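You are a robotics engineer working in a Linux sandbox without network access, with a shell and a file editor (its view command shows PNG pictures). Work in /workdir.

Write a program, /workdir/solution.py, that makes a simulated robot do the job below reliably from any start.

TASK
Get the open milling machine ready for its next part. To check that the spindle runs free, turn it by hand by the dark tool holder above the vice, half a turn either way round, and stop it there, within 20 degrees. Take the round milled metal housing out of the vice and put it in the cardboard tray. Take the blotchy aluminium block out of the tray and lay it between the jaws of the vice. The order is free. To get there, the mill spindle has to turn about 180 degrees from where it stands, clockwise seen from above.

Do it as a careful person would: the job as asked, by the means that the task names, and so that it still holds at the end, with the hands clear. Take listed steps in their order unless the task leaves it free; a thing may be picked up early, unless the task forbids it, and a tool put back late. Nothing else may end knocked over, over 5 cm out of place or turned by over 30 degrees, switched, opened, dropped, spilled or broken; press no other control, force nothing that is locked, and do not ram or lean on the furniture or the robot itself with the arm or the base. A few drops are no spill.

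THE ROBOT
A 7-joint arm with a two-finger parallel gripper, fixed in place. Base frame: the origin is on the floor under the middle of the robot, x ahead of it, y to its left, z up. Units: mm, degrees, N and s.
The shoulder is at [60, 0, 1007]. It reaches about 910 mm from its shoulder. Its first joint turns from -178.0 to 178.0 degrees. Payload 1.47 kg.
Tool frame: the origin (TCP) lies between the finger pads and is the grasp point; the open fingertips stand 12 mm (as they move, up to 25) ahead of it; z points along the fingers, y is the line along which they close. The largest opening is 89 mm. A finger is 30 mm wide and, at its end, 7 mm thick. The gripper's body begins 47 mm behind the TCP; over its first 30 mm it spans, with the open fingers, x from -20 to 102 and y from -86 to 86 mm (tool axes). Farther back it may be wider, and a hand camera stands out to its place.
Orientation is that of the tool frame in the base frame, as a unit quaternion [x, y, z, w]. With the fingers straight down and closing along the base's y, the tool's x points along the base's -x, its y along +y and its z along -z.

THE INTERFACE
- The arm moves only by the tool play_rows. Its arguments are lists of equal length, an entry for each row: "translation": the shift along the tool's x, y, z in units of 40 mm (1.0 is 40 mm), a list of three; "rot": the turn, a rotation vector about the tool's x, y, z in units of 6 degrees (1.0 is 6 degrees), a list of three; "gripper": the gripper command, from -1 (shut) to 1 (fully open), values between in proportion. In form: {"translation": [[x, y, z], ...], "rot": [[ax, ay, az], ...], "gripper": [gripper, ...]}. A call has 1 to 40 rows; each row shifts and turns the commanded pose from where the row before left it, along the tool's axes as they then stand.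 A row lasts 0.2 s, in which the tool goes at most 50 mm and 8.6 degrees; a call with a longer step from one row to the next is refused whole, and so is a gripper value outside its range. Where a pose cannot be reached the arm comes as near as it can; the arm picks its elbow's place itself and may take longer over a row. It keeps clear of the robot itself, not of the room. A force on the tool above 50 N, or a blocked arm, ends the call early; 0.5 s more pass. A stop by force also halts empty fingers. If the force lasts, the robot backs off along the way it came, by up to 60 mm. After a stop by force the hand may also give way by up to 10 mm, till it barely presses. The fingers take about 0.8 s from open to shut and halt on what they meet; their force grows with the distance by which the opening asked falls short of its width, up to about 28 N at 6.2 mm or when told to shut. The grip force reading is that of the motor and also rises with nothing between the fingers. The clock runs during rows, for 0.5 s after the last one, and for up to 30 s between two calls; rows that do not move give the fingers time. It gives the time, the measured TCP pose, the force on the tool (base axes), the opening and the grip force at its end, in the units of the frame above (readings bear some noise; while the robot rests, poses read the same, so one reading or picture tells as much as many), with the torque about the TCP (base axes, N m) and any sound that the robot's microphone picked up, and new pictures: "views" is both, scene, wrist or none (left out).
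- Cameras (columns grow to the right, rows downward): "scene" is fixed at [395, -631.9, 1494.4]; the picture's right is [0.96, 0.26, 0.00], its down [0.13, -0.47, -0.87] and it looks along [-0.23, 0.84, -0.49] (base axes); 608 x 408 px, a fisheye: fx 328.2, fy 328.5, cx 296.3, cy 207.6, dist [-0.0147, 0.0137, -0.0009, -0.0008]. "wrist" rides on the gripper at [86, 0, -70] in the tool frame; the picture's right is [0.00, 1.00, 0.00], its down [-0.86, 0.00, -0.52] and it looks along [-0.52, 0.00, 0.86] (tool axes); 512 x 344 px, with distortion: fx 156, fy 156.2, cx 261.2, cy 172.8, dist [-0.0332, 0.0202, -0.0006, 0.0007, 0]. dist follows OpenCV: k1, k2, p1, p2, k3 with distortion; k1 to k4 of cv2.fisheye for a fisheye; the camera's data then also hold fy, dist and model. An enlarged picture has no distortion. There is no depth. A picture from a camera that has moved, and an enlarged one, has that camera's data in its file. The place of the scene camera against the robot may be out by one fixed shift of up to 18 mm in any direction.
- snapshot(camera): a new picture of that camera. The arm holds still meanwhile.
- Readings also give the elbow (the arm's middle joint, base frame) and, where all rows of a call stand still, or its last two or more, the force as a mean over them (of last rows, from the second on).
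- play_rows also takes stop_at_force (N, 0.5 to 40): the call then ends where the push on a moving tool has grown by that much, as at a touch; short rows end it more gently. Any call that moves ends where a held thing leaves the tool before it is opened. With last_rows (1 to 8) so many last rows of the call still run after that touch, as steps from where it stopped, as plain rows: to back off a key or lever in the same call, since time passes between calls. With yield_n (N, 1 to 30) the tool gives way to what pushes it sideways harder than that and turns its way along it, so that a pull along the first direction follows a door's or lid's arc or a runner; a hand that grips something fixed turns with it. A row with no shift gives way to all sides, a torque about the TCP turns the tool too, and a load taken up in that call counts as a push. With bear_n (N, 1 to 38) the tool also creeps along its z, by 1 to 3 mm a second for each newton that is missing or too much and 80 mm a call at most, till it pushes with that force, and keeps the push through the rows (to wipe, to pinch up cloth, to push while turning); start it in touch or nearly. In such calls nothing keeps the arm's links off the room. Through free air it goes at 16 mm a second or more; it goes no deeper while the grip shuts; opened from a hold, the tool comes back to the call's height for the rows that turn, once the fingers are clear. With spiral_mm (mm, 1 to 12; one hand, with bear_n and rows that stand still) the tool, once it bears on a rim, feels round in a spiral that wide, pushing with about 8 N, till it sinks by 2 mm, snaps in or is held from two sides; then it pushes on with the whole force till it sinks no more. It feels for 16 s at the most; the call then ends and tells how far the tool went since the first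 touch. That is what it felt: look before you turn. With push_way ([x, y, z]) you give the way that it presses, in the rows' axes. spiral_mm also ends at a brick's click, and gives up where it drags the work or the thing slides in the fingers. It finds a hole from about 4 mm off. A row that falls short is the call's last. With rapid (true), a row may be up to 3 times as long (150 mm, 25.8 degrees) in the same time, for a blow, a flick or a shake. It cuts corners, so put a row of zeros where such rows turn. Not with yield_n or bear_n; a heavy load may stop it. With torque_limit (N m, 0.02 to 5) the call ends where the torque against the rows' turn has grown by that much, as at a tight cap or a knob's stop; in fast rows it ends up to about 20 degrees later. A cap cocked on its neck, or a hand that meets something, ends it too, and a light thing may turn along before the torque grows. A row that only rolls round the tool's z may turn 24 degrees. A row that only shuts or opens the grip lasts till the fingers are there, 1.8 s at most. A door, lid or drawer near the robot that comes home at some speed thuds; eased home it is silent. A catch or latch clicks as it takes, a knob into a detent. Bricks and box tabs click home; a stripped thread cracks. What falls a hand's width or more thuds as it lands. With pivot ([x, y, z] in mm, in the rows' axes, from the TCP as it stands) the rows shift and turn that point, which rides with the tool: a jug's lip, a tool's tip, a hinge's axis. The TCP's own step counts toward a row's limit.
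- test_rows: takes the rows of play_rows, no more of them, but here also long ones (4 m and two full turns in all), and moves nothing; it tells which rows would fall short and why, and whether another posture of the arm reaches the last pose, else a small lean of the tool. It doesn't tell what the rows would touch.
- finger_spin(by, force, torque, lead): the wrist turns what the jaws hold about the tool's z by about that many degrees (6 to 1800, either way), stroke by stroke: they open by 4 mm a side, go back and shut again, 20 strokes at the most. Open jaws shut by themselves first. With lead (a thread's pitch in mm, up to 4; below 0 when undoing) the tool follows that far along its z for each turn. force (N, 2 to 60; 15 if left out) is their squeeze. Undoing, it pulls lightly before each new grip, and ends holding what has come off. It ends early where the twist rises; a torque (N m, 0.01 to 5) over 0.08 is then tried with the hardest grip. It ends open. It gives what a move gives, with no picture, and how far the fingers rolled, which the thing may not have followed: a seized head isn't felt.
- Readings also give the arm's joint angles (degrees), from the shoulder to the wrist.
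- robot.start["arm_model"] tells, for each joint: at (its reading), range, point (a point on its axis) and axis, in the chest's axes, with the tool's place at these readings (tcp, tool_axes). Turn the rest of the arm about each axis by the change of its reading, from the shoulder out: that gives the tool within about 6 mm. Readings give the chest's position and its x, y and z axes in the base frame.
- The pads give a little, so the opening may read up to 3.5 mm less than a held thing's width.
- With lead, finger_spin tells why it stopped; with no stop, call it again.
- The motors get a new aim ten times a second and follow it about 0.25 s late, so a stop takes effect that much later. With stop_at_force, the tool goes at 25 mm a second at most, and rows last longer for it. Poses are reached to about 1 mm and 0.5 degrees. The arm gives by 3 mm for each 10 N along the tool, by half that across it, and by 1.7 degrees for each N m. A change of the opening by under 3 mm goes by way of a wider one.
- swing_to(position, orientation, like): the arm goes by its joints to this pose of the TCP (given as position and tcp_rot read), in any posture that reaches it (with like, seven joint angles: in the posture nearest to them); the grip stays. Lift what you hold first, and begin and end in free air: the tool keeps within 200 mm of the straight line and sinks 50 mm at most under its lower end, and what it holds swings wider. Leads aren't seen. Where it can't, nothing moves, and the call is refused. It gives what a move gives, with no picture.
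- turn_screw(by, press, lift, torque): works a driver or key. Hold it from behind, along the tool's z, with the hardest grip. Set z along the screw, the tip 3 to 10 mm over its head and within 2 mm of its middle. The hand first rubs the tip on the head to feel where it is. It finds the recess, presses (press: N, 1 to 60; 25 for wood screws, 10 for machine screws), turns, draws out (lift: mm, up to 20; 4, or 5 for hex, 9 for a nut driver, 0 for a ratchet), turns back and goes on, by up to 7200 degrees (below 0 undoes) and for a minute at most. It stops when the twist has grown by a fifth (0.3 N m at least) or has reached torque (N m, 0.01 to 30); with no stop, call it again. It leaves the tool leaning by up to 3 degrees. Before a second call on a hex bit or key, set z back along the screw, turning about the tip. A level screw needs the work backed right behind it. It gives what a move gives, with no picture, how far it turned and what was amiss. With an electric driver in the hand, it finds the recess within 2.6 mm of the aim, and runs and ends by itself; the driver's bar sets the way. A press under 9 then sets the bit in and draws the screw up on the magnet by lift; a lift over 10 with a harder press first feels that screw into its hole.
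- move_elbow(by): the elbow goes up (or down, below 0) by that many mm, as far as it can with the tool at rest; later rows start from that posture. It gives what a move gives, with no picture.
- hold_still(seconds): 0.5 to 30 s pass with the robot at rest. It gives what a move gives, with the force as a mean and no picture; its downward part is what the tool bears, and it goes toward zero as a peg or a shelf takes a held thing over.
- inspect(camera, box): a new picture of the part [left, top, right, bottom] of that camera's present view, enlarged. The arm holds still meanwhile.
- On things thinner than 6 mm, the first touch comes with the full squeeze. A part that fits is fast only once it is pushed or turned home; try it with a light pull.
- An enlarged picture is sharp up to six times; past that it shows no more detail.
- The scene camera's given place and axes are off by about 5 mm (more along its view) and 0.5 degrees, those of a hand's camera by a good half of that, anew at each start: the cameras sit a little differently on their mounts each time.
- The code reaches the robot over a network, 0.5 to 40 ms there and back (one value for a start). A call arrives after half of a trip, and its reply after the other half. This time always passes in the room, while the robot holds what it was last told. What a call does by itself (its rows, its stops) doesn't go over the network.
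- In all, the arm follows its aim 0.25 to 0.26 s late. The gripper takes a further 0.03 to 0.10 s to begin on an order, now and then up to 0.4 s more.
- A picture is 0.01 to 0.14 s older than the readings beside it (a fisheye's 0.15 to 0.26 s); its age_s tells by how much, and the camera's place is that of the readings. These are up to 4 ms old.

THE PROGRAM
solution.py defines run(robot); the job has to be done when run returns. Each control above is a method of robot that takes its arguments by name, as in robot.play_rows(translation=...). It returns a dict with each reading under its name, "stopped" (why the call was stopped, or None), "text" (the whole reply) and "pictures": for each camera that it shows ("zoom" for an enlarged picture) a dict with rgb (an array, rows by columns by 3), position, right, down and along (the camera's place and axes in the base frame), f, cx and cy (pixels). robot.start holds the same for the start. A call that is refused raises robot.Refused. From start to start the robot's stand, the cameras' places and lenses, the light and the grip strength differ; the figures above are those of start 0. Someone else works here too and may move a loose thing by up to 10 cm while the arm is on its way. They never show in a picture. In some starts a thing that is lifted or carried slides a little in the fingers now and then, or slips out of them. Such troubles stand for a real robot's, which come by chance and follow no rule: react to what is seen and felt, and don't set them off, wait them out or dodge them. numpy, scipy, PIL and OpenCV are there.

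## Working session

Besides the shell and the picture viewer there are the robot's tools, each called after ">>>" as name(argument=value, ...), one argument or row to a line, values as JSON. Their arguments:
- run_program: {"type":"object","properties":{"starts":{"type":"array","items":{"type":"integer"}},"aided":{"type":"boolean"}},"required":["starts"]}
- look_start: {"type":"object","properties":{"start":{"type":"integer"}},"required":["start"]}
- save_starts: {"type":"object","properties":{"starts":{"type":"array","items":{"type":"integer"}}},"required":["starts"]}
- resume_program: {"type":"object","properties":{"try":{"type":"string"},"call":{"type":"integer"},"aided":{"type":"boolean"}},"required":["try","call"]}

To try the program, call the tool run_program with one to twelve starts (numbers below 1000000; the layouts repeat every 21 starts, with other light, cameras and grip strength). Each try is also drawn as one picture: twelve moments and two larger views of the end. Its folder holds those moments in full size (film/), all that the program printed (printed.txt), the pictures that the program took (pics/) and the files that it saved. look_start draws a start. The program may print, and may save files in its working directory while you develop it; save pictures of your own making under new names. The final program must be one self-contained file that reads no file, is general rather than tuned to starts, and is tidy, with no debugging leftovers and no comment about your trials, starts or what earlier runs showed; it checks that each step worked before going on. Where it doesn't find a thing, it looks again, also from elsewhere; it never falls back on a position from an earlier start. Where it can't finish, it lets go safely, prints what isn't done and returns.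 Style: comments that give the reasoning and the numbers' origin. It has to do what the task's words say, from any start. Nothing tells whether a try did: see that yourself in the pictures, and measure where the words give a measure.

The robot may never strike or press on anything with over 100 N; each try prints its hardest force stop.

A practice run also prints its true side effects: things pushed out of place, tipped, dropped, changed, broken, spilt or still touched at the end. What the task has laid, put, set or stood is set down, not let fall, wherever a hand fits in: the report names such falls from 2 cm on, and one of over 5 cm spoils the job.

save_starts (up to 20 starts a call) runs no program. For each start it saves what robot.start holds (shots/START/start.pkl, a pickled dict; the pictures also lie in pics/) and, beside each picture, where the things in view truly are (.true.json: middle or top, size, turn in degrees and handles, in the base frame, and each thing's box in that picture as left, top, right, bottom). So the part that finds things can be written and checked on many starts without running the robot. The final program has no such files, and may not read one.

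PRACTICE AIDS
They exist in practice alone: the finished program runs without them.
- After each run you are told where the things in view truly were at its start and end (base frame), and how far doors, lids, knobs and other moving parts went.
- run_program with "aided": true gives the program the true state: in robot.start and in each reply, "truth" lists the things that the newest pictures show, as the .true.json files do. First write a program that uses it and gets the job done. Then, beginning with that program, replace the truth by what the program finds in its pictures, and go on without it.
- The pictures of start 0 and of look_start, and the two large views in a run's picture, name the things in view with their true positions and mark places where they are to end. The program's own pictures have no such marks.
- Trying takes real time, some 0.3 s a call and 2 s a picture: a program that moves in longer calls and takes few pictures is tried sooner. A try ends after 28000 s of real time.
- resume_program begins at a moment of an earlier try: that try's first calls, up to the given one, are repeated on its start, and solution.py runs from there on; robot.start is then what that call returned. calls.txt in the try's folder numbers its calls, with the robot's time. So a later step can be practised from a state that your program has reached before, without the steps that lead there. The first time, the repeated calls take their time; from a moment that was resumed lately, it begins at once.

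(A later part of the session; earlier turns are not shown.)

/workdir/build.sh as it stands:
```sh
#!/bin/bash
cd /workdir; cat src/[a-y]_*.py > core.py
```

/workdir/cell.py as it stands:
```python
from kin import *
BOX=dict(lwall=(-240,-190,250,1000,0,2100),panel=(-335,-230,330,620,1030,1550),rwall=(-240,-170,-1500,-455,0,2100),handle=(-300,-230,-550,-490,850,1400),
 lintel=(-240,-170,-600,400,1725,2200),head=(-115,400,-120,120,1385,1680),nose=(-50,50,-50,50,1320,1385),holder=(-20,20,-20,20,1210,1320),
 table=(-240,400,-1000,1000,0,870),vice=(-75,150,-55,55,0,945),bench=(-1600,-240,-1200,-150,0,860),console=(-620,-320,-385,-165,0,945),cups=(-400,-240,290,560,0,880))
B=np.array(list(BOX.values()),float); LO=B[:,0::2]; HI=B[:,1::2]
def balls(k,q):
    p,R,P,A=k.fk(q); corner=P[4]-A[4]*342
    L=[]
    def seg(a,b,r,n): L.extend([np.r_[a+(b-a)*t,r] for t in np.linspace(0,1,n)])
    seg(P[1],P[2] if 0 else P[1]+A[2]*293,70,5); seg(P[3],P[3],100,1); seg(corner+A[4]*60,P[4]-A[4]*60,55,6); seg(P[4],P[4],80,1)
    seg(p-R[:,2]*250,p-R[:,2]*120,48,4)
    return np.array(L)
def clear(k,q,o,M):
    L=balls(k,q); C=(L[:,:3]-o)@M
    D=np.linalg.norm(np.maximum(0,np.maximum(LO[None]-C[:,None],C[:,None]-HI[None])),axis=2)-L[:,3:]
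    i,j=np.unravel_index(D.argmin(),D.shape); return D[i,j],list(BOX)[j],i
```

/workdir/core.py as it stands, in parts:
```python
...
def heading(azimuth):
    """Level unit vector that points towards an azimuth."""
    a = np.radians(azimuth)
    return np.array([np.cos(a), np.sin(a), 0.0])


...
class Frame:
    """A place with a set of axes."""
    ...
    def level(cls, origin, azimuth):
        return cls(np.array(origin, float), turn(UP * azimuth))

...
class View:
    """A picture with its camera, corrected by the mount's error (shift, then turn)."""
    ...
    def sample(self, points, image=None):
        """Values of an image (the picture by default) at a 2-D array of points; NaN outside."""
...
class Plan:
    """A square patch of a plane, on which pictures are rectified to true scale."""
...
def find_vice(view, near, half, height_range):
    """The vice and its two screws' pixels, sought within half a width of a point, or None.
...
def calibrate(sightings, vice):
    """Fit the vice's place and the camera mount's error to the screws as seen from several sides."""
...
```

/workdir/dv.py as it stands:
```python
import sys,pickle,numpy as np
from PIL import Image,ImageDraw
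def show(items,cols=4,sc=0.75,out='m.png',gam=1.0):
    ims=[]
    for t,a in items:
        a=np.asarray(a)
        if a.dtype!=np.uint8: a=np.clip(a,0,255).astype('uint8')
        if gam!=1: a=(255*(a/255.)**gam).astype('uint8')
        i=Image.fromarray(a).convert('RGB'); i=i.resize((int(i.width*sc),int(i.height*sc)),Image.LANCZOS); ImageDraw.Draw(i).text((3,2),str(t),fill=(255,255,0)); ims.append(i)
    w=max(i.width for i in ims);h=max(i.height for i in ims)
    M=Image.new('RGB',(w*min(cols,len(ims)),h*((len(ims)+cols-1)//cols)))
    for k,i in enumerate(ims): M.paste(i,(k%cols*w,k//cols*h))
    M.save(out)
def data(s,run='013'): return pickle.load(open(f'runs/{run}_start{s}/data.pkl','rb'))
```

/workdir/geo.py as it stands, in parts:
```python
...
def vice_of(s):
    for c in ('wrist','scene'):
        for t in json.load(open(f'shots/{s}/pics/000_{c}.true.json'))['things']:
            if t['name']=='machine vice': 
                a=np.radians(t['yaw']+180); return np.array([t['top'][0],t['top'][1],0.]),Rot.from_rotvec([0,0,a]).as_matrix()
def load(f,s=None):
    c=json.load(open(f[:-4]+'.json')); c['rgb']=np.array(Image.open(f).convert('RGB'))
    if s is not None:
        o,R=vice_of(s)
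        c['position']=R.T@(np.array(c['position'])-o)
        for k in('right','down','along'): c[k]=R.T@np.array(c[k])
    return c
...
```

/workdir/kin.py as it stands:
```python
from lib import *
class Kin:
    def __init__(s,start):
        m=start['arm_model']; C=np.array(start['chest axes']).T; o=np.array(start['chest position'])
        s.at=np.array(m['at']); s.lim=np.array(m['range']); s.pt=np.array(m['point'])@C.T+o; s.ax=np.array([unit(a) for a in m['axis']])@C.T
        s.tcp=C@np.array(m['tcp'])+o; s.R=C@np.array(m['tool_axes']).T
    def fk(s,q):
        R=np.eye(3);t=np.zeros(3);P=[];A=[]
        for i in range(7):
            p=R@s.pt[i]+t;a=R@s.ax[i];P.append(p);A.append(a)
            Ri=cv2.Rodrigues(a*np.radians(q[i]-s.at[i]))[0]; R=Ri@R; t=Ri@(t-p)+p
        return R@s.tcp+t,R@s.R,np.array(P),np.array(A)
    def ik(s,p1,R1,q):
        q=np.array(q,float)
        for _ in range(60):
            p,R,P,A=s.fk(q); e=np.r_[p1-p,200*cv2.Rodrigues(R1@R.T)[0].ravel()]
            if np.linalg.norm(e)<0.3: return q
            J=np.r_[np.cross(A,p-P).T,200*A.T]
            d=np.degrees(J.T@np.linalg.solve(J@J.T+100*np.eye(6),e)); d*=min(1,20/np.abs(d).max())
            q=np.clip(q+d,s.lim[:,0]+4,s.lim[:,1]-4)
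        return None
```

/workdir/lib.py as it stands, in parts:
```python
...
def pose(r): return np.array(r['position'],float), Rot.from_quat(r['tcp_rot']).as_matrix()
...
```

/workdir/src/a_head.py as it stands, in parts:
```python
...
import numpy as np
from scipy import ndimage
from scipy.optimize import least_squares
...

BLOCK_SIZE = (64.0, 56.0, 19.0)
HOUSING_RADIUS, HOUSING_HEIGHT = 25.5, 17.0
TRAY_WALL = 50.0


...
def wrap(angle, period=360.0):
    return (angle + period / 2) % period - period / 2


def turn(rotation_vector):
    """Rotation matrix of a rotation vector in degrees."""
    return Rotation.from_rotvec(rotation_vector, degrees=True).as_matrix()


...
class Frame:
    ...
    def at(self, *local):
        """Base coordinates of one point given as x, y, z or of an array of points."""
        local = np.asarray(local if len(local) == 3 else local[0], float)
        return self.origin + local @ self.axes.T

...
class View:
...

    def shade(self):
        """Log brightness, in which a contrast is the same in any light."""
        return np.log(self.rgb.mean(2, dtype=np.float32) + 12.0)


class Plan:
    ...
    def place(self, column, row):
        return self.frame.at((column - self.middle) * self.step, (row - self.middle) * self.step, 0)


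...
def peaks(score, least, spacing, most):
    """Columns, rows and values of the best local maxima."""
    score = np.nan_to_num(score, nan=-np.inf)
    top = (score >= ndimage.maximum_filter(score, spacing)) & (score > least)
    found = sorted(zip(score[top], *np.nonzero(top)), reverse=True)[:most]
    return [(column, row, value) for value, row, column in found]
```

View /workdir/m.png

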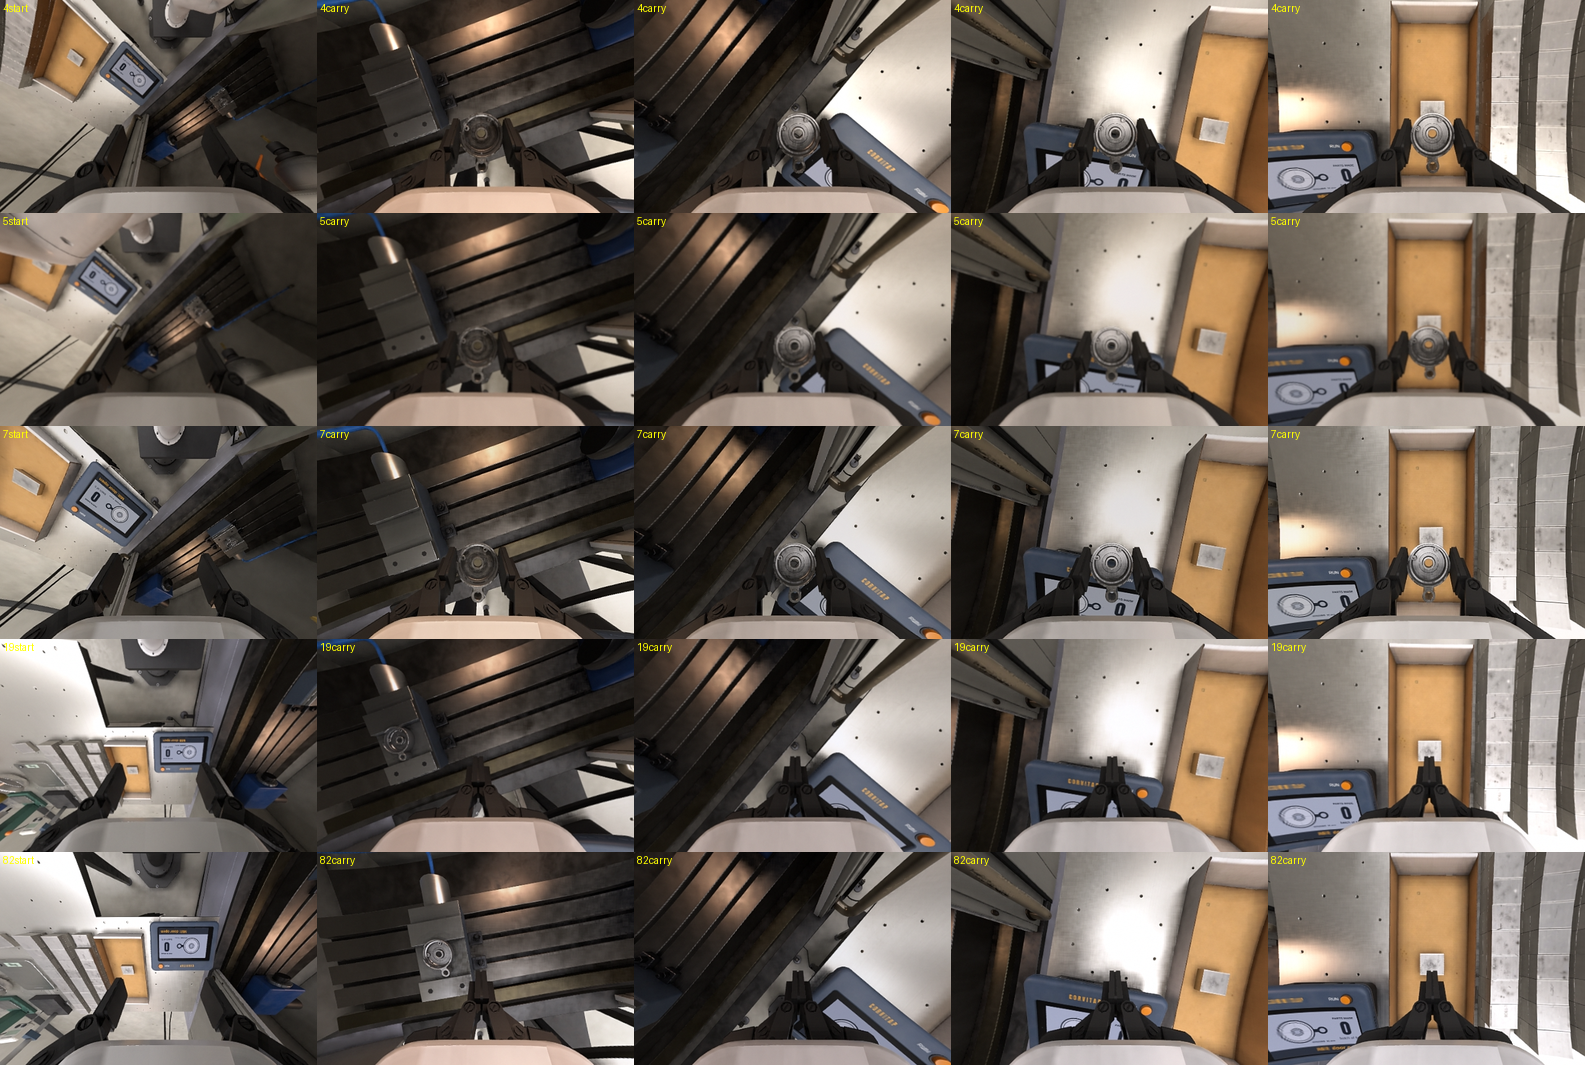

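```bash
cd /workdir && cat t9.py; python3 -c "
import pickle,os,geo,numpy as np
seen={}
for s in sorted(int(x) for x in os.listdir('shots')):
    d=pickle.load(open(f'shots/{s}/start.pkl','rb')); o,M=geo.vice_of(s)
    k=(tuple(o[:2]),tuple(np.round(np.array(d['joint angles'])/6)*6))
    seen.setdefault(k,[]).append(s)
    if len(seen[k])==1: print(s,o[:2],d['position'],d['joint angles'],d['elbow'])
print([v for v in seen.values()])
print(d['arm_model'])
"
```

```text
from cell import *
import cell
from geo import *
import os
np.set_printoptions(precision=0,suppress=True,linewidth=200)
old=cell.balls
def balls2(k,q):
    p,R,_,_=k.fk(q); return np.r_[old(k,q),[np.r_[p+R@t,r] for t,r in (((90,0,-72),25),((0,55,-45),35),((0,-55,-45),35),((0,0,0),25))]]
cell.balls=balls2; Z=np.array([0,0,1.])
seen=set(); out=[]
for s in sorted(int(x) for x in os.listdir('shots')):
    d=pickle.load(open(f'shots/{s}/start.pkl','rb')); k=Kin(d); o,M=vice_of(s); q=np.array(d['joint angles']); p,R=pose(d)
    key=(tuple(o),tuple(np.round(q/3)))
    if key in seen: continue
    seen.add(key); c0=cell.clear(k,q,o,M); Q=[]
    for z in np.arange(p[2],1210,-20):
        if q is None: print("none",s); q=Q[-2] if len(Q)>1 else np.array(d["joint angles"]); Q.pop()
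        if p[2]>1250: q=k.ik(np.r_[p[:2],z-20],R,q); Q.append(q)
    if q is None: print("none",s); Q.pop(); q=Q[-1]
    S=o+Z*1255; b=np.degrees(np.arctan2(S[1],S[0]-60)); u=frame(b,90,True)[:,2]
    q1=k.ik(S-u*170-Z*190,frame(b,30,True),[b,-20,0,140,0,0,0])
    Q+=[q+(q1-q)*t for t in np.linspace(0,1,25)]
    C=[cell.clear(k,x,o,M) for x in Q]; i=int(np.argmin([c[0] for c in C]))
    out.append((round(C[i][0]),s,C[i][1],int(C[i][2]),i,round(c0[0]),round(p[2])))
print(sorted(out)[:16],len(out))
0 [431. 361.] [326.4, 18.4, 1229.5] [87.3, -49.5, -32.6, 97.4, -29.4, 123.5, -132.5] [79.8, -193.8, 1229.9]
1 [502. 290.] [310.3, 78.1, 1381.3] [7.6, 4.1, 12.0, 27.5, -1.4, 148.4, -161.6] [130.0, 20.2, 1294.6]
2 [467. 325.] [326.8, -8.3, 1229.8] [58.8, -40.2, -28.5, 99.1, -20.1, 116.1, -152.9] [3.7, -145.3, 1259.4]
3 [431. 361.] [319.4, -20.5, 1382.1] [29.1, 7.2, -50.2, 24.4, 11.3, 150.4, 168.9] [140.9, -0.6, 1292.0]
4 [502. 290.] [310.6, -77.4, 1381.2] [-11.5, 3.9, -7.0, 27.8, 0.8, 148.3, 162.1] [127.7, -22.1, 1293.3]
5 [467. 325.] [301.2, 108.2, 1381.4] [16.5, 7.1, 11.9, 22.3, -3.0, 150.6, -154.3] [141.4, 34.6, 1289.8]
7 [502. 290.] [325.0, -30.3, 1229.6] [58.6, -41.8, -29.8, 98.8, -21.9, 117.2, -154.9] [-2.8, -150.8, 1256.5]
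10 [502. 290.] [319.0, 23.8, 1382.2] [-25.4, 6.7, 44.6, 24.6, -9.5, 150.2, -169.3] [139.2, 1.9, 1294.6]
11 [467. 325.] [326.8, -8.4, 1229.6] [-79.9, -47.1, 32.2, 97.9, 27.2, 121.4, 138.3] [54.2, 188.0, 1241.3]
13 [467. 325.] [313.1, 67.0, 1381.8] [17.8, 4.4, -3.8, 26.8, 0.5, 148.8, -165.6] [134.2, 20.1, 1293.6]
14 [467. 325.] [298.4, -115.7, 1381.3] [-34.0, 7.7, 13.3, 21.3, -3.7, 151.0, 156.0] [142.1, -38.1, 1289.9]
15 [467. 325.] [317.5, 41.3, 1382.3] [-9.0, 6.0, 25.9, 24.3, -5.3, 150.1, -167.9] [143.3, 12.9, 1293.0]
18 [467. 325.] [299.9, 112.2, 1381.4] [32.3, 6.1, -10.4, 24.1, 2.2, 149.7, -156.2] [135.0, 37.3, 1292.5]
19 [250. 610.] [324.8, 34.0, 1229.4] [44.2, -34.0, -19.3, 100.1, -11.5, 112.0, -156.4] [-16.7, -98.6, 1277.0]
21 [431. 361.] [326.3, 18.3, 1229.7] [70.7, -42.5, -30.2, 98.8, -22.6, 117.6, -143.4] [27.5, -162.7, 1254.0]
22 [502. 290.] [325.2, -30.5, 1229.7] [-80.8, -45.4, 31.7, 98.2, 25.6, 120.0, 136.1] [57.5, 180.5, 1243.2]
27 [431. 361.] [313.4, 65.9, 1381.7] [12.5, 4.5, 2.7, 26.6, -0.4, 148.9, -165.2] [132.3, 17.1, 1299.5]
28 [502. 290.] [316.0, -53.3, 1381.7] [5.3, 5.7, -23.7, 24.9, 4.4, 149.8, 165.4] [139.1, -13.2, 1293.6]
29 [467. 325.] [317.6, 41.8, 1381.9] [-6.7, 5.8, 22.3, 24.5, -4.3, 150.0, -168.2] [141.6, 9.7, 1293.7]
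33 [467. 325.] [319.8, -12.1, 1382.3] [30.4, 6.6, -47.4, 25.1, 9.7, 150.0, 171.5] [139.3, 0.3, 1295.1]
35 [467. 325.] [298.6, -115.0, 1381.1] [-18.9, 7.9, -11.4, 20.9, 3.2, 151.2, 152.6] [142.0, -40.7, 1291.0]
38 [467. 325.] [307.4, -88.2, 1381.1] [-21.6, 4.0, 2.4, 27.6, -0.3, 148.3, 160.6] [127.2, -24.9, 1297.1]
40 [250. 610.] [317.1, -44.4, 1381.9] [7.0, 5.8, -23.5, 24.6, 4.5, 150.0, 167.5] [140.3, -11.3, 1291.9]
41 [467. 325.] [326.8, -8.5, 1229.5] [52.2, -38.2, -26.4, 99.5, -17.6, 114.6, -156.6] [-9.9, -125.7, 1264.3]
42 [431. 361.] [311.3, -75.2, 1381.3] [0.1, 4.9, -21.7, 26.5, 3.2, 148.9, 161.1] [134.8, -21.0, 1294.6]
43 [502. 290.] [314.5, -60.2, 1381.8] [-11.5, 4.6, -2.3, 26.3, 0.3, 149.1, 166.4] [133.2, -17.4, 1297.5]
45 [431. 361.] [300.8, -109.4, 1381.1] [-36.8, 7.2, 19.5, 22.4, -4.9, 150.6, 158.2] [140.5, -40.6, 1293.8]
46 [502. 290.] [306.4, -93.0, 1381.2] [-16.1, 4.7, -5.8, 26.4, 0.8, 148.9, 158.7] [131.7, -26.9, 1293.5]
47 [467. 325.] [304.1, -99.6, 1381.3] [-19.2, 4.8, -3.9, 26.3, 0.6, 148.8, 157.4] [128.3, -30.6, 1295.5]
48 [431. 361.] [318.9, 29.2, 1382.3] [-17.2, 5.9, 33.0, 25.0, -6.3, 149.9, -169.8] [138.2, 4.5, 1294.2]
51 [431. 361.] [320.0, -9.2, 1382.1] [33.4, 7.4, -53.2, 24.5, 12.1, 150.4, 171.0] [138.3, 4.6, 1293.3]
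55 [467. 325.] [311.7, 74.9, 1381.3] [-7.8, 5.8, 33.3, 25.6, -5.8, 149.4, -159.5] [137.8, 17.8, 1296.4]
57 [467. 325.] [311.9, 72.1, 1381.4] [5.6, 4.4, 13.1, 27.0, -1.7, 148.7, -162.8] [134.2, 17.7, 1296.6]
58 [467. 325.] [319.1, -25.7, 1382.2] [25.6, 6.9, -46.1, 24.4, 10.1, 150.3, 168.5] [142.5, -0.5, 1293.7]
63 [431. 361.] [308.1, 85.8, 1381.2] [20.0, 4.2, -1.2, 27.2, 0.1, 148.5, -161.1] [131.2, 23.9, 1296.7]
64 [502. 290.] [306.8, -91.7, 1381.2] [-22.8, 4.8, 3.1, 26.2, -0.4, 149.0, 159.9] [135.3, -27.6, 1296.0]
65 [467. 325.] [305.4, -95.6, 1381.4] [-23.4, 5.0, 2.8, 25.9, -0.5, 149.0, 159.0] [133.0, -28.6, 1293.0]
67 [502. 290.] [319.5, 17.5, 1382.4] [-29.7, 7.0, 49.3, 24.7, -10.7, 150.3, -169.9] [142.3, 2.6, 1293.4]
71 [467. 325.] [319.9, 7.4, 1382.4] [-32.3, 7.0, 49.9, 24.7, -10.8, 150.3, -172.1] [140.7, -4.8, 1292.9]
73 [502. 290.] [317.3, 43.4, 1382.4] [-4.7, 6.1, 20.6, 23.9, -4.3, 150.3, -168.0] [139.6, 10.5, 1294.4]
75 [467. 325.] [318.0, -38.2, 1382.2] [11.5, 5.9, -28.2, 24.6, 5.6, 150.0, 168.3] [142.6, -9.1, 1291.7]
76 [467. 325.] [309.9, 81.2, 1381.1] [-0.2, 4.5, 23.0, 27.2, -3.0, 148.6, -159.7] [131.6, 23.6, 1293.8]
78 [467. 325.] [309.3, 82.7, 1381.1] [6.9, 4.1, 14.2, 27.6, -1.7, 148.4, -160.3] [130.8, 22.4, 1294.8]
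82 [250. 610.] [430.9, 47.6, 1229.7] [75.6, -21.6, -48.1, 84.6, -17.0, 109.5, -156.2] [78.9, -82.6, 1290.8]
[[0, 6, 9, 24, 30, 72], [1, 49], [2, 8, 17, 26, 32, 36, 39, 53, 60, 62, 68], [3], [4], [5], [7, 25], [10], [11, 12, 16, 20, 23, 34, 37, 44, 54, 56, 59, 74, 77], [13], [14], [15], [18], [19, 61], [21, 66, 69], [22, 31, 52, 70], [27], [28], [29], [33], [35], [38], [40], [41, 50], [42], [43], [45], [46], [47], [48], [51], [55], [57], [58], [63], [64], [65], [67], [71], [73], [75], [76], [78], [82]]
{'at': [75.64, -21.64, -48.11, 84.56, -16.96, 109.46, -156.17], 'range': [[-175.0, 175.0], [-116.0, 118.0], [-175.0, 175.0], [-3.0, 181.0], [-175.0, 175.0], [-95.0, 178.0], [-175.0, 175.0]], 'point': [[60.0, 0.0, 0.0], [60.0, 0.0, 0.0], [33.2, -104.7, 272.3], [79.1, -82.8, 285.3], [361.0, 17.0, 469.3], [361.0, 17.0, 469.3], [430.6, 47.7, 372.4]], 'axis': [[0.0, 0.0, 1.0], [-0.9688, 0.248, 0.0], [-0.0915, -0.3573, 0.9295], [-0.4753, 0.8359, 0.2746], [0.8625, 0.3809, 0.3333], [-0.4038, 0.9148, -0.0005], [0.0004, -0.0003, -1.0]], 'slides': [False, False, False, False, False, False, False], 'tcp': [430.7, 47.6, 222.6], 'tool_axes': [[-1.0, 0.0002, -0.0004], [0.0002, 1.0, -0.0003], [0.0004, -0.0003, -1.0]]}
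```

```bash
cd /workdir && cat > t11.py <<'EOF'
from cell import *
import cell
from geo import *
import os
np.set_printoptions(precision=0,suppress=True,linewidth=200)
old=cell.balls
def balls2(k,q):
    p,R,_,_=k.fk(q); return np.r_[old(k,q),[np.r_[p+R@t,r] for t,r in (((90,0,-72),25),((0,55,-45),35),((0,-55,-45),35),((0,0,0),25))]]
cell.balls=balls2
d=pickle.load(open('shots/0/start.pkl','rb')); k=Kin(d)
for F in ([-40,110,80],[-40,125,65],[-35,125,60],[-35,135,50],[-45,125,70],[-45,135,60],[-30,130,50]):
  q=[0,F[0],0,F[1],0,F[2],0]; p,R,P,A=k.fk(q); seen=set(); out=[]
  for s in sorted(int(x) for x in os.listdir('shots')):
    dd=pickle.load(open(f'shots/{s}/start.pkl','rb')); kk=Kin(dd); o,M=vice_of(s); q0=np.array(dd['joint angles']); pp,RR=pose(dd)
    key=(tuple(o),tuple(np.round(q0/6)))
    if key in seen: continue
    seen.add(key); c0=cell.clear(kk,q0,o,M)
    b0=np.degrees(np.arctan2(pp[1],pp[0]-60)); b=np.degrees(np.arctan2(o[1],o[0]-60))
    q1=np.array([b0]+q[1:]); q2=np.array([b]+q[1:])
    Q=[q0+(q1-q0)*t for t in np.linspace(0,1,15)]+[q1+(q2-q1)*t for t in np.linspace(0,1,8)]
    C=[cell.clear(kk,x,o,M) for x in Q]; i=int(np.argmin([c[0] for c in C]))
    out.append((round(C[i][0]),s,C[i][1],int(C[i][2]),i,round(c0[0])))
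  print(F,p-[60,0,0],np.round(R[:,0],2).tolist(),sorted(out)[:4])
EOF
python3 t11.py
```

```text
[-40, 110, 80] [ 337.    0. 1279.] [0.87, -0.0, 0.5] [(-1, 0, 'head', 17, 22, 103), (-1, 3, 'head', 17, 22, 95), (-1, 21, 'head', 17, 22, 113), (-1, 27, 'head', 17, 22, 59)]
[-40, 125, 65] [ 376.    0. 1197.] [0.87, -0.0, 0.5] [(-17, 5, 'head', 17, 9, 50), (-14, 18, 'head', 17, 10, 50), (-8, 55, 'head', 17, 9, 57), (-8, 76, 'head', 17, 9, 56)]
[-35, 125, 60] [ 407.    0. 1179.] [0.87, -0.0, 0.5] [(-24, 5, 'head', 17, 8, 50), (-19, 18, 'head', 17, 8, 50), (-13, 55, 'head', 18, 6, 57), (-13, 76, 'head', 17, 8, 56)]
[-35, 135, 50] [ 415.    0. 1118.] [0.87, -0.0, 0.5] [(-27, 5, 'head', 18, 6, 50), (-21, 18, 'head', 18, 6, 50), (-21, 55, 'head', 18, 5, 57), (-15, 76, 'head', 18, 5, 56)]
[-45, 125, 70] [ 343.    0. 1211.] [0.87, -0.0, 0.5] [(2, 5, 'head', 17, 10, 50), (6, 55, 'head', 17, 10, 57), (7, 18, 'head', 17, 11, 50), (9, 76, 'head', 17, 10, 56)]
[-45, 135, 60] [ 362.    0. 1153.] [0.87, -0.0, 0.5] [(-1, 5, 'head', 17, 9, 50), (1, 18, 'head', 17, 9, 50), (3, 55, 'head', 18, 6, 57), (9, 76, 'head', 17, 8, 56)]
[-30, 130, 50] [ 439.    0. 1128.] [0.87, -0.0, 0.5] [(-34, 5, 'head', 18, 5, 50), (-27, 55, 'head', 18, 5, 57), (-26, 18, 'head', 18, 5, 50), (-22, 76, 'head', 18, 5, 56)]
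```

```bash
cd /workdir && cat > t11.py <<'EOF'
from cell import *
import cell
from geo import *
import os
np.set_printoptions(precision=0,suppress=True,linewidth=200)
old=cell.balls
def balls2(k,q):
    p,R,_,_=k.fk(q); return np.r_[old(k,q),[np.r_[p+R@t,r] for t,r in (((90,0,-72),25),((0,55,-45),35),((0,-55,-45),35),((0,0,0),25))]]
cell.balls=balls2
d=pickle.load(open('shots/0/start.pkl','rb')); k=Kin(d)
for G,F in (([-45,130,95],[-40,135,55]),([-50,130,100],[-45,140,55]),([-55,135,100],[-45,145,50]),([-45,140,85],[-45,140,55]),([-45,140,85],[-45,140,85])):
 for spun in (0,1):
  q=[0,F[0],0,F[1],0,F[2],0]; g=[0,G[0],0,G[1],0,G[2],0]; seen=set(); out=[]
  for s in sorted(int(x) for x in os.listdir('shots')):
    dd=pickle.load(open(f'shots/{s}/start.pkl','rb')); kk=Kin(dd); o,M=vice_of(s); q0=np.array(dd['joint angles']); pp,RR=pose(dd)
    key=(tuple(o),tuple(np.round(q0/6)))
    if key in seen: continue
    seen.add(key); c0=cell.clear(kk,q0,o,M)
    if spun: q0[6]=0
    b0=np.degrees(np.arctan2(pp[1],pp[0]-60)); b=np.degrees(np.arctan2(o[1],o[0]-60))
    q1=np.array([b0]+g[1:6]+[q0[6]]); q2=np.array([b]+q[1:])
    Q=[q0+(q1-q0)*t for t in np.linspace(0,1,15)]+[q1+(q2-q1)*t for t in np.linspace(0,1,15)]
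    C=[cell.clear(kk,x,o,M) for x in Q]; i=int(np.argmin([c[0] for c in C]))
    out.append((round(C[i][0]),s,C[i][1],int(C[i][2]),i,round(c0[0])))
  print(G,F,k.fk(g)[0]-[60,0,0],k.fk(q)[0]-[60,0,0],sorted(out)[:3])
EOF
python3 t11.py
```

```text
[-45, 130, 95] [-40, 135, 55] [ 241.    0. 1112.] [ 389.    0. 1137.] [(10, 22, 'panel', 5, 1, 10), (41, 27, 'holder', 17, 29, 59), (41, 63, 'holder', 17, 29, 54)]
[-45, 130, 95] [-40, 135, 55] [ 241.    0. 1112.] [ 389.    0. 1137.] [(10, 22, 'panel', 5, 1, 10), (27, 5, 'head', 17, 5, 50), (28, 55, 'head', 17, 5, 57)]
[-50, 130, 100] [-45, 140, 55] [ 209.    0. 1125.] [ 367.    0. 1123.] [(8, 22, 'panel', 5, 1, 10), (42, 11, 'panel', 5, 2, 43), (50, 5, 'lintel', 13, 0, 50)]
[-50, 130, 100] [-45, 140, 55] [ 209.    0. 1125.] [ 367.    0. 1123.] [(8, 22, 'panel', 5, 1, 10), (41, 5, 'head', 17, 3, 50), (41, 55, 'head', 17, 4, 57)]
[-55, 135, 100] [-45, 145, 50] [ 190.    0. 1107.] [ 370.    0. 1092.] [(7, 22, 'panel', 5, 1, 10), (39, 11, 'panel', 5, 2, 43), (50, 5, 'lintel', 13, 0, 50)]
[-55, 135, 100] [-45, 145, 50] [ 190.    0. 1107.] [ 370.    0. 1092.] [(7, 22, 'panel', 5, 1, 10), (39, 11, 'panel', 5, 2, 43), (44, 5, 'head', 17, 2, 50)]
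[-45, 140, 85] [-45, 140, 55] [ 254.    0. 1052.] [ 367.    0. 1123.] [(10, 22, 'panel', 5, 1, 10), (43, 11, 'panel', 4, 0, 43), (49, 5, 'head', 18, 5, 50)]
[-45, 140, 85] [-45, 140, 55] [ 254.    0. 1052.] [ 367.    0. 1123.] [(10, 5, 'head', 17, 6, 50), (10, 22, 'panel', 5, 1, 10), (13, 55, 'head', 17, 5, 57)]
[-45, 140, 85] [-45, 140, 85] [ 254.    0. 1052.] [ 254.    0. 1052.] [(10, 22, 'panel', 5, 1, 10), (43, 11, 'panel', 4, 0, 43), (49, 5, 'head', 18, 5, 50)]
[-45, 140, 85] [-45, 140, 85] [ 254.    0. 1052.] [ 254.    0. 1052.] [(10, 5, 'head', 17, 6, 50), (10, 22, 'panel', 5, 1, 10), (13, 55, 'head', 17, 5, 57)]
```

```bash
cd /workdir && ./build.sh && cat > off.py <<'EOF'
from core import *
from dv import *
import geo,os,time
np.set_printoptions(precision=1,suppress=True,linewidth=200)
RUNS=(3,4,5,7,11,19,14,82)
def setup(s):
    f=f'/tmp/cal{s}.pkl'; D=data(s); o,M=geo.vice_of(s)
    if not os.path.exists(f):
        S=[]
        for d in D:
            if d['label']=='cal':
                r=find_vice(View(d['pic']),o+[0,0,940],110,(900,980))
                if r: S.append((d['pic'],r[1])); v=r[0]
        v,e,r=calibrate(S,v); pickle.dump((v.origin,v.azimuth,e),open(f,'wb'))
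    p,az,e=pickle.load(open(f,'rb'))
    return D,Frame.level(p,az),e,Frame(o,M)
def pick(D,label): return [d for d in D if d['label']==label]
def rect(view,frame,half,step): return np.nan_to_num(view.sample(Plan(frame,half,step).points))[::-1]
EOF
cat > t12.py <<'EOF'
from off import *
it=[]
for s in (3,4,5):
    D,v,e,T=setup(s)
    for l in ('housing near','housing in tray'):
        d=pick(D,l)[0]; t=d['truth']['milled metal housing']; print(t)
        c=np.array(t['centre'])-8*heading(t['yaw']); c[2]=t['foot_top_z'][0]+(17 if t['tilt']<3 else 21)
        im=rect(View(d['pic'],e),Frame.level(c,t['yaw']),48,0.2).copy()
        for k in range(-40,41,10):
            cv2.line(im,(240+k*5,236),(240+k*5,244),(255,0,0)); cv2.line(im,(236,240+k*5),(244,240+k*5),(255,0,0))
        it.append((l,im))
show(it,cols=3,sc=1,gam=0.8)
EOF
python3 t12.py
```

```text
{'name': 'milled metal housing', 'centre': [426.0, 356.0, 944.0], 'size': [67.0, 51.0, 17.0], 'yaw': -135.0, 'tilt': 9, 'foot_top_z': [930.0, 957.0]}
{'name': 'milled metal housing', 'centre': [290.0, -559.0, 871.0], 'size': [67.0, 51.0, 17.0], 'yaw': 135.0, 'tilt': 0, 'foot_top_z': [863.0, 880.0]}
{'name': 'milled metal housing', 'centre': [497.0, 285.0, 944.0], 'size': [67.0, 51.0, 17.0], 'yaw': -135.0, 'tilt': 9, 'foot_top_z': [930.0, 957.0]}
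{'name': 'milled metal housing', 'centre': [362.0, -631.0, 871.0], 'size': [67.0, 51.0, 17.0], 'yaw': 136.0, 'tilt': 0, 'foot_top_z': [863.0, 880.0]}
{'name': 'milled metal housing', 'centre': [462.0, 320.0, 944.0], 'size': [67.0, 51.0, 17.0], 'yaw': -135.0, 'tilt': 9, 'foot_top_z': [930.0, 957.0]}
{'name': 'milled metal housing', 'centre': [326.0, -597.0, 871.0], 'size': [67.0, 51.0, 17.0], 'yaw': 138.0, 'tilt': 0, 'foot_top_z': [863.0, 880.0]}
```

View /workdir/m.png

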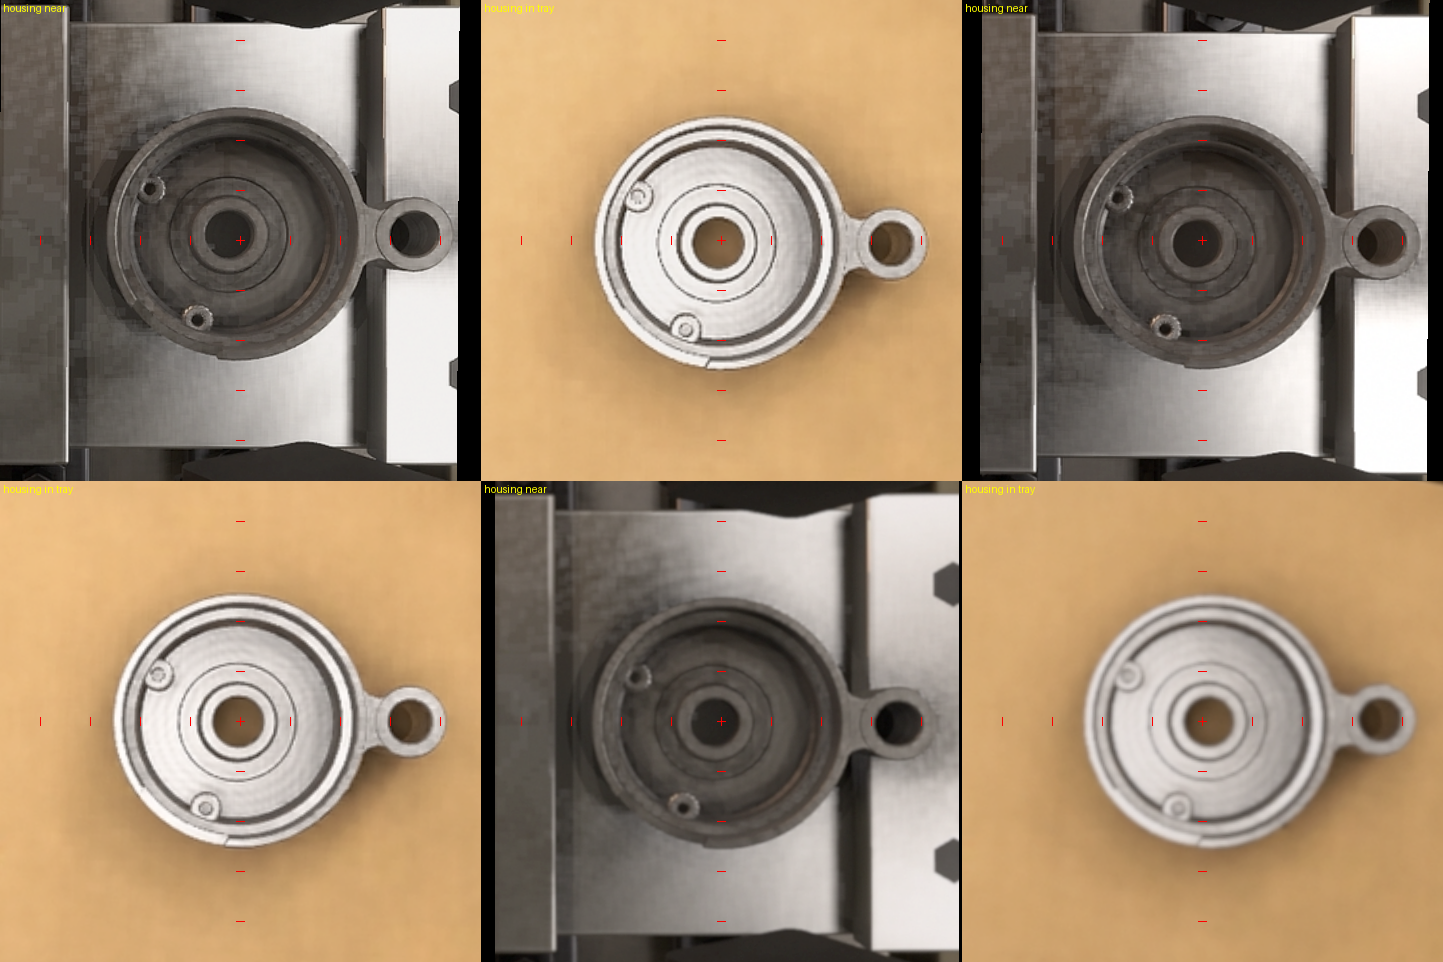

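```bash
cd /workdir && cat > src/c_parts.py <<'EOF'


# ---------------------------------------------------------------- the loose parts

@dataclass
class Part:
    """A flat part, in a frame whose origin is the middle of its top face."""
    name: str
    height: float
    outline: np.ndarray       # points on the edges that show from above
    normals: np.ndarray
    search_turns: range       # the turns at which the outline has to be tried to find it at all
    grip_turns: tuple         # directions of approach, from the part's first axis, that hold it well


def arc(centre, radius, start=0, depth=0.0):
    """Points 3 mm apart and their normals, on a circle that leaves out start degrees either side of x."""
    count = int(np.radians(360 - 2 * start) * radius / 3)
    normals = np.array([heading(a) for a in np.linspace(start, 360 - start, count, endpoint=start > 0)])
    return np.array([centre, 0, -depth]) + radius * normals, normals


def straight(length, distance, azimuth):
    """Points 3 mm apart and their normals, on one side of a rectangle."""
    along = np.arange(-length / 2 + 2, length / 2 - 1, 3)[:, None]
    return distance * heading(azimuth) + along * heading(azimuth + 90), 0 * along + heading(azimuth)


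def joined(*edges):
    return [np.vstack(column) for column in zip(*edges)]


# The housing is a cup with a bore in its floor and a pierced lug on its side.
HOUSING = Part("housing", 17.0,
               *joined(arc(0, 25.2, 18), arc(0, 4.9, depth=8.0), arc(34, 4.4),
                       [-a for a in arc(-34, 7.1, 45)]),
               search_turns=range(1), grip_turns=tuple(range(0, 360, 10)))
BLOCK = Part("block", 19.0,
             *joined(straight(56, 32, 0), straight(64, 28, 90), straight(56, 32, 180), straight(64, 28, 270)),
             search_turns=range(0, 180, 5), grip_turns=(0, 90, 180, 270))


def edge_field(view, plan):
    """Edges on a plan as complex numbers: the angle is twice the normal's, the size tends to 1."""
    colours = cv2.GaussianBlur(view.sample(plan.points, view.log_colours()), (0, 0), 0.8 / plan.step)
    down, right = np.gradient(colours, plan.step, axis=(0, 1))
    squares = np.nan_to_num(right + 1j * down) ** 2
    return (squares.mean(2) / (np.abs(squares).mean(2) + FAINT_EDGE ** 2)).astype(np.complex64)


def outline_guesses(view, part, near, half, height_range):
    """Level frames at which a part's outline runs along edges of the picture, the best first."""
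    plan = Plan(Frame.level(near, 0), half + 50, 1.0)
    field = edge_field(view, plan)
    spectrum = fft.fft2(field, [fft.next_fast_len(len(field))] * 2)
    points = part.outline[:, 0] + 1j * part.outline[:, 1]
    normals = part.normals[:, 0] + 1j * part.normals[:, 1]
    inner = np.abs(np.arange(len(field)) - plan.middle) * plan.step <= half

    # On the plan, a part that lies nearer to the camera looks larger; steps of 3 % keep its
    # outline within the 1 mm or so over which an edge is spread.
    drop = view.position[2] - near[2]
    low, high = np.log(drop / (view.position[2] - np.array(height_range)))
    guesses = []
    for scale in np.exp(np.linspace(low, high, 2 + int((high - low) / 0.03))):
        best = np.zeros(field.shape), np.zeros(field.shape)
        for azimuth in part.search_turns:
            spin = np.exp(1j * np.radians(azimuth))
            cells = np.round(points * spin * scale / plan.step)
            template = np.zeros_like(spectrum)
            np.add.at(template, (cells.imag.astype(int), cells.real.astype(int)), (normals * spin) ** 2)
            match = fft.ifft2(spectrum * fft.fft2(template).conj()).real[:len(field), :len(field)]
            best = np.maximum(best[0], match), np.where(match > best[0], azimuth, best[1])
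        for column, row, _ in peaks(best[0] * np.outer(inner, inner), 0.2 * len(points), 9, 2):
            azimuths = np.arange(0, 360, 2)
            spins = np.exp(1j * np.radians(azimuths))[:, None]
            cells = points * spins * scale / plan.step + complex(column, row)
            along = ndimage.map_coordinates(field, [cells.imag, cells.real], order=1)
            match = (along * np.conj(normals * spins) ** 2).real.mean(1)
            origin = view.position + (plan.place(column, row) - view.position) / scale
            guesses.append((match.max(), Frame.level(origin, azimuths[match.argmax()])))
    return [frame for _, frame in sorted(guesses, key=lambda item: -item[0])]


def fit_outline(view, part, frame):
    """Draw a part's outline onto the nearest edges; gives its frame and the share that finds one."""
    colours = cv2.GaussianBlur(view.log_colours(), (0, 0), 1.0)
    for reach in (2.5, 2.0, 1.5, 1.2, 1.2):
        offsets = np.linspace(-reach, reach, 25)
        normals = part.normals @ frame.axes.T
        probes = frame.at(part.outline)[:, None] + offsets[:, None] * normals[:, None]
        slope = np.gradient(view.sample(probes, colours), offsets, axis=1)
        slope = np.nan_to_num(np.sqrt((slope ** 2).mean(2)))
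        strongest = (slope * (1 - 0.5 * (offsets / reach) ** 2)).argmax(1)
        rows = np.arange(len(probes))
        edges = probes[rows, strongest]
        weight = np.clip(slope[rows, strongest] / FAINT_EDGE - 0.5, 0, 1)
        # The outline has to lie in the plane through the camera and each edge that was found.
        planes = np.cross(edges - view.position, np.cross(frame.axes[:, 2], normals))
        planes /= np.linalg.norm(planes, axis=1, keepdims=True)

        def moved(x, frame=frame):
            return Frame(frame.origin + x[:3], turn(x[3:]) @ frame.axes)

        def gaps(x):
            return ((moved(x).at(part.outline) - edges) * planes).sum(1)

        # A slight pull towards lying level settles the tilt, which shows but weakly from above.
        fit = least_squares(lambda x: np.r_[gaps(x) * weight, moved(x).axes[:2, 2] * 2.0],
                            np.zeros(6), loss="cauchy", f_scale=0.4)
        frame, support = moved(fit.x), np.mean(weight * (np.abs(gaps(fit.x)) < 0.5))
    return frame, float(support)


def find_part(view, part, near, half, height_range):
    """The frame of a part whose top is within half a width of a point and in a range of heights."""
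    fits = [fit_outline(view, part, guess)
            for guess in outline_guesses(view, part, near, half, height_range)[:4]]
    frame, support = max(fits, key=lambda fit: fit[1], default=(None, 0.0))
    find_part.score = support
    return frame if support > 0.3 else None
EOF
python3 - <<'EOF'
import re
p='/workdir/src/a_head.py'; s=open(p).read()
s=s.replace("from scipy import ndimage","from scipy import fft, ndimage")
s=s.replace('''    def shade(self):
        """Log brightness, in which a contrast is the same in any light."""
        return np.log(self.rgb.mean(2, dtype=np.float32) + 12.0)
''','''    def log_colours(self):
        """Logarithms of the colours, in which a contrast is the same in any light."""
        return np.log(self.rgb.astype(np.float32) + 12.0)

    def shade(self):
        return self.log_colours().mean(2)
''')
s=s.replace('''BLOCK_SIZE = (64.0, 56.0, 19.0)
HOUSING_RADIUS, HOUSING_HEIGHT = 25.5, 17.0
TRAY_WALL = 50.0
''','''TRAY_WIDTH, TRAY_DEPTH = 200.0, 49.0       # inside
FAINT_EDGE = 0.05                           # an edge changes the brightness by 5 % a mm or more
''')
open(p,'w').write(s)
EOF
./build.sh; cat > v2.py <<'EOF'
from off import *
import sys
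H='milled metal housing';B='tarnished aluminium block'
def top(t,part):
    c=np.array(t['centre'],float)
    if part is HOUSING: c-=8*heading(t['yaw'])
    c[2]+=part.height/2
    if part is HOUSING and t['tilt']>5: c-=1.3*heading(t['yaw']); c[2]-=1.2
    return c
for label,part,name,half,dz in (('housing',HOUSING,H,60,40),('housing near',HOUSING,H,20,15),('housing in tray',HOUSING,H,50,20),('block',BLOCK,B,100,30),('block near',BLOCK,B,20,15),('block held',BLOCK,B,20,12),('block over vice',BLOCK,B,20,12),('block in vice',BLOCK,B,30,15)):
  print(label)
  for s in RUNS:
    D,v,e,T=setup(s); d=pick(D,label)[0]; t=d['truth'].get(name); t0=time.time()
    if t is None: c=d['pose'][0]+[0,0,5]
    else: c=top(t,part)
    f=find_part(View(d['pic'],e),part,c+[4,-3,3],half,(c[2]-dz,c[2]+dz))
    print('  ',s,'%.2f'%find_part.score,'ABSENT' if t is None else '',f and (T.axes.T@(f.origin-c)),f and t and (round(wrap(f.azimuth-t['yaw'],180 if part is BLOCK else 360),1),round(np.degrees(np.arccos(f.axes[2,2])),1),t['tilt']),'%.1fs'%(time.time()-t0))
EOF
python3 v2.py | sed 's/np.float64//g'
```

```text
housing
   3 0.88  [ 0.1  0.1 -0.1] (2.5, (17.8), 9) 0.2s
   4 0.94  [-0.9 -1.8  0.2] (-1.4, (8.6), 9) 0.1s
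   5 0.92  [-0.9  2.1 -1. ] (2.9, (17.4), 9) 0.1s
   7 0.90  [ 0.   1.6 -0.9] (2.0, (17.5), 9) 0.1s
   11 0.96  [-0.2 -0.8 -0.4] (-2.3, (13.8), 9) 0.2s
   19 0.91  [-0.7  0.9 -0.6] (2.9, (17.3), 9) 0.1s
   14 0.90  [-0.4 -1.9 -1.3] (-2.7, (12.4), 9) 0.1s
   82 0.94  [-0.5 -1.  -1.5] (-0.1, (4.5), 9) 0.1s
housing near
   3 0.99  [ 0.1 -1.5  0.2] (-0.5, (8.3), 9) 0.1s
   4 1.00  [-0.8  0.2  0.8] (-0.7, (8.4), 9) 0.1s
   5 0.88  [ 0.2  2.  -2. ] (3.0, (23.3), 9) 0.1s
   7 0.94  [0.2 0.5 0. ] (-0.7, (8.3), 9) 0.1s
   11 0.79  [0.  0.4 0.6] (120.6, (7.5), 9) 0.1s
   19 0.87  [ 0.1  1.4 -1.3] (3.4, (19.3), 9) 0.1s
   14 0.95  [ 0.2 -0.7  0.4] (-0.1, (8.6), 9) 0.1s
   82 0.96  [ 0.2 -0.8  0.4] (-0.4, (7.7), 9) 0.1s
housing in tray
   3 0.90  [ 2.1 -0.1 -1.9] (2.3, (13.1), 0) 0.1s
   4 0.87  [ 1.5 -0.1 -1.6] (2.4, (14.3), 0) 0.1s
   5 1.00  [-0.1  1.7  0.8] (0.5, (1.7), 0) 0.1s
   7 0.88  [ 1.8  1.5 -4.1] (2.5, (11.4), 0) 0.1s
   11 0.99  [1.1 0.3 0.8] (0.5, (1.5), 0) 0.1s
   19 0.00  None None 0.0s
   14 0.94  [ 1.1 -1.2 -1.8] (3.1, (13.4), 0) 0.1s
   82 0.00  None None 0.0s
block
   3 0.96  [-0.7 -0.4 -0.9] (0.0, (6.2), 0) 0.6s
   4 1.00  [-0.3 -0.1 -0.8] (-0.1, (6.1), 0) 0.6s
   5 0.99  [0.4 1.8 1.8] (0.8, (5.4), 0) 0.6s
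   7 0.97  [ 0.3  0.6 -0.9] (-0.4, (2.5), 0) 0.7s
   11 1.00  [0.3 0.8 0.3] (-0.1, (3.6), 0) 0.7s
   19 1.00  [-1.4 -1.1 -0.5] (0.0, (2.6), 0) 0.6s
   14 1.00  [ 0.2  0.  -0.8] (-0.0, (0.8), 0) 0.7s
   82 1.00  [-0.2 -1.2 -1.3] (0.2, (1.4), 0) 0.6s
block near
   3 1.00  [-0.  -0.4 -2.3] (0.1, (3.5), 0) 0.1s
   4 1.00  [-0.1 -0.1 -1.7] (-0.2, (3.3), 0) 0.2s
   5 1.00  [ 0.8  2.1 -3.1] (0.4, (3.2), 0) 0.1s
   7 0.99  [ 0.7  0.6 -2.8] (-0.2, (3.2), 0) 0.1s
   11 1.00  [ 0.9  0.7 -1.7] (0.1, (2.6), 0) 0.1s
   19 1.00  [-0.9 -0.7 -2.2] (0.2, (3.3), 0) 0.1s
   14 1.00  [ 0.4 -0.5 -2.3] (0.3, (3.3), 0) 0.1s
   82 1.00  [-0.1 -0.5 -2.8] (0.0, (2.8), 0) 0.1s
block held
   3 0.97  [-0.2  0.1 -0.9] (-0.0, (3.2), 1) 0.1s
   4 0.99  [-0.4  0.4 -0.7] (-0.2, (2.4), 0) 0.1s
   5 0.97  [-0.8  1.5 -1.6] (0.7, (2.3), 0) 0.2s
   7 1.00  [ 0.8  0.2 -2.4] (-0.8, (4.7), 0) 0.1s
   11 0.96  [ 0.2  0.4 -0.5] (0.6, (2.4), 1) 0.1s
   19 0.97  [-0.4  0.1 -1.4] (0.1, (2.6), 0) 0.1s
   14 0.96  [-0.1 -1.  -1.7] (0.4, (2.4), 1) 0.2s
   82 0.97  [-0.3 -0.5 -1.4] (0.1, (2.5), 0) 0.1s
block over vice
   3 0.90  [ 5.3 -1.5 12.8] (-90.0, (1.5), 0) 0.2s
   4 0.81  [ 0.4  3.3 10.8] (0.3, (4.5), 0) 0.2s
   5 0.73  [-0.2 -2.8 11.4] (0.2, (10.2), 7) 0.2s
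   7 0.00  None None 0.0s
   11 0.88  [ 0.3 -0.4 -1.6] (0.4, (4.1), 3) 0.2s
   19 0.93  [-0.6 -0.9 -1.6] (0.4, (2.5), 0) 0.1s
   14 0.86  [ 4.5 -0.6 12. ] (-89.8, (0.7), 0) 0.2s
   82 0.94  [ 0.7 -0.8 -1.1] (0.0, (4.5), 0) 0.2s
block in vice
   3 1.00  [ 0.3 -0.8 -1.2] (0.0, (3.0), 0) 0.3s
   4 0.94  [-0.8 -2.  -0.8] (0.1, (6.2), 0) 0.2s
   5 0.88  [-0.7  0.9 -0.2] (-0.2, (7.3), 0) 0.2s
   7 0.00  None None 0.1s
   11 0.87  [-0.  -0.4  0.4] (-0.1, (7.9), 0) 0.2s
   19 0.96  [-0.3 -0.9 -1.4] (0.3, (3.6), 0) 0.2s
   14 0.87  [ 0.7 -1.9 -0.9] (0.4, (7.6), 0) 0.2s
   82 0.96  [-0.8 -1.1 -1.8] (0.5, (6.6), 8) 0.2s
```

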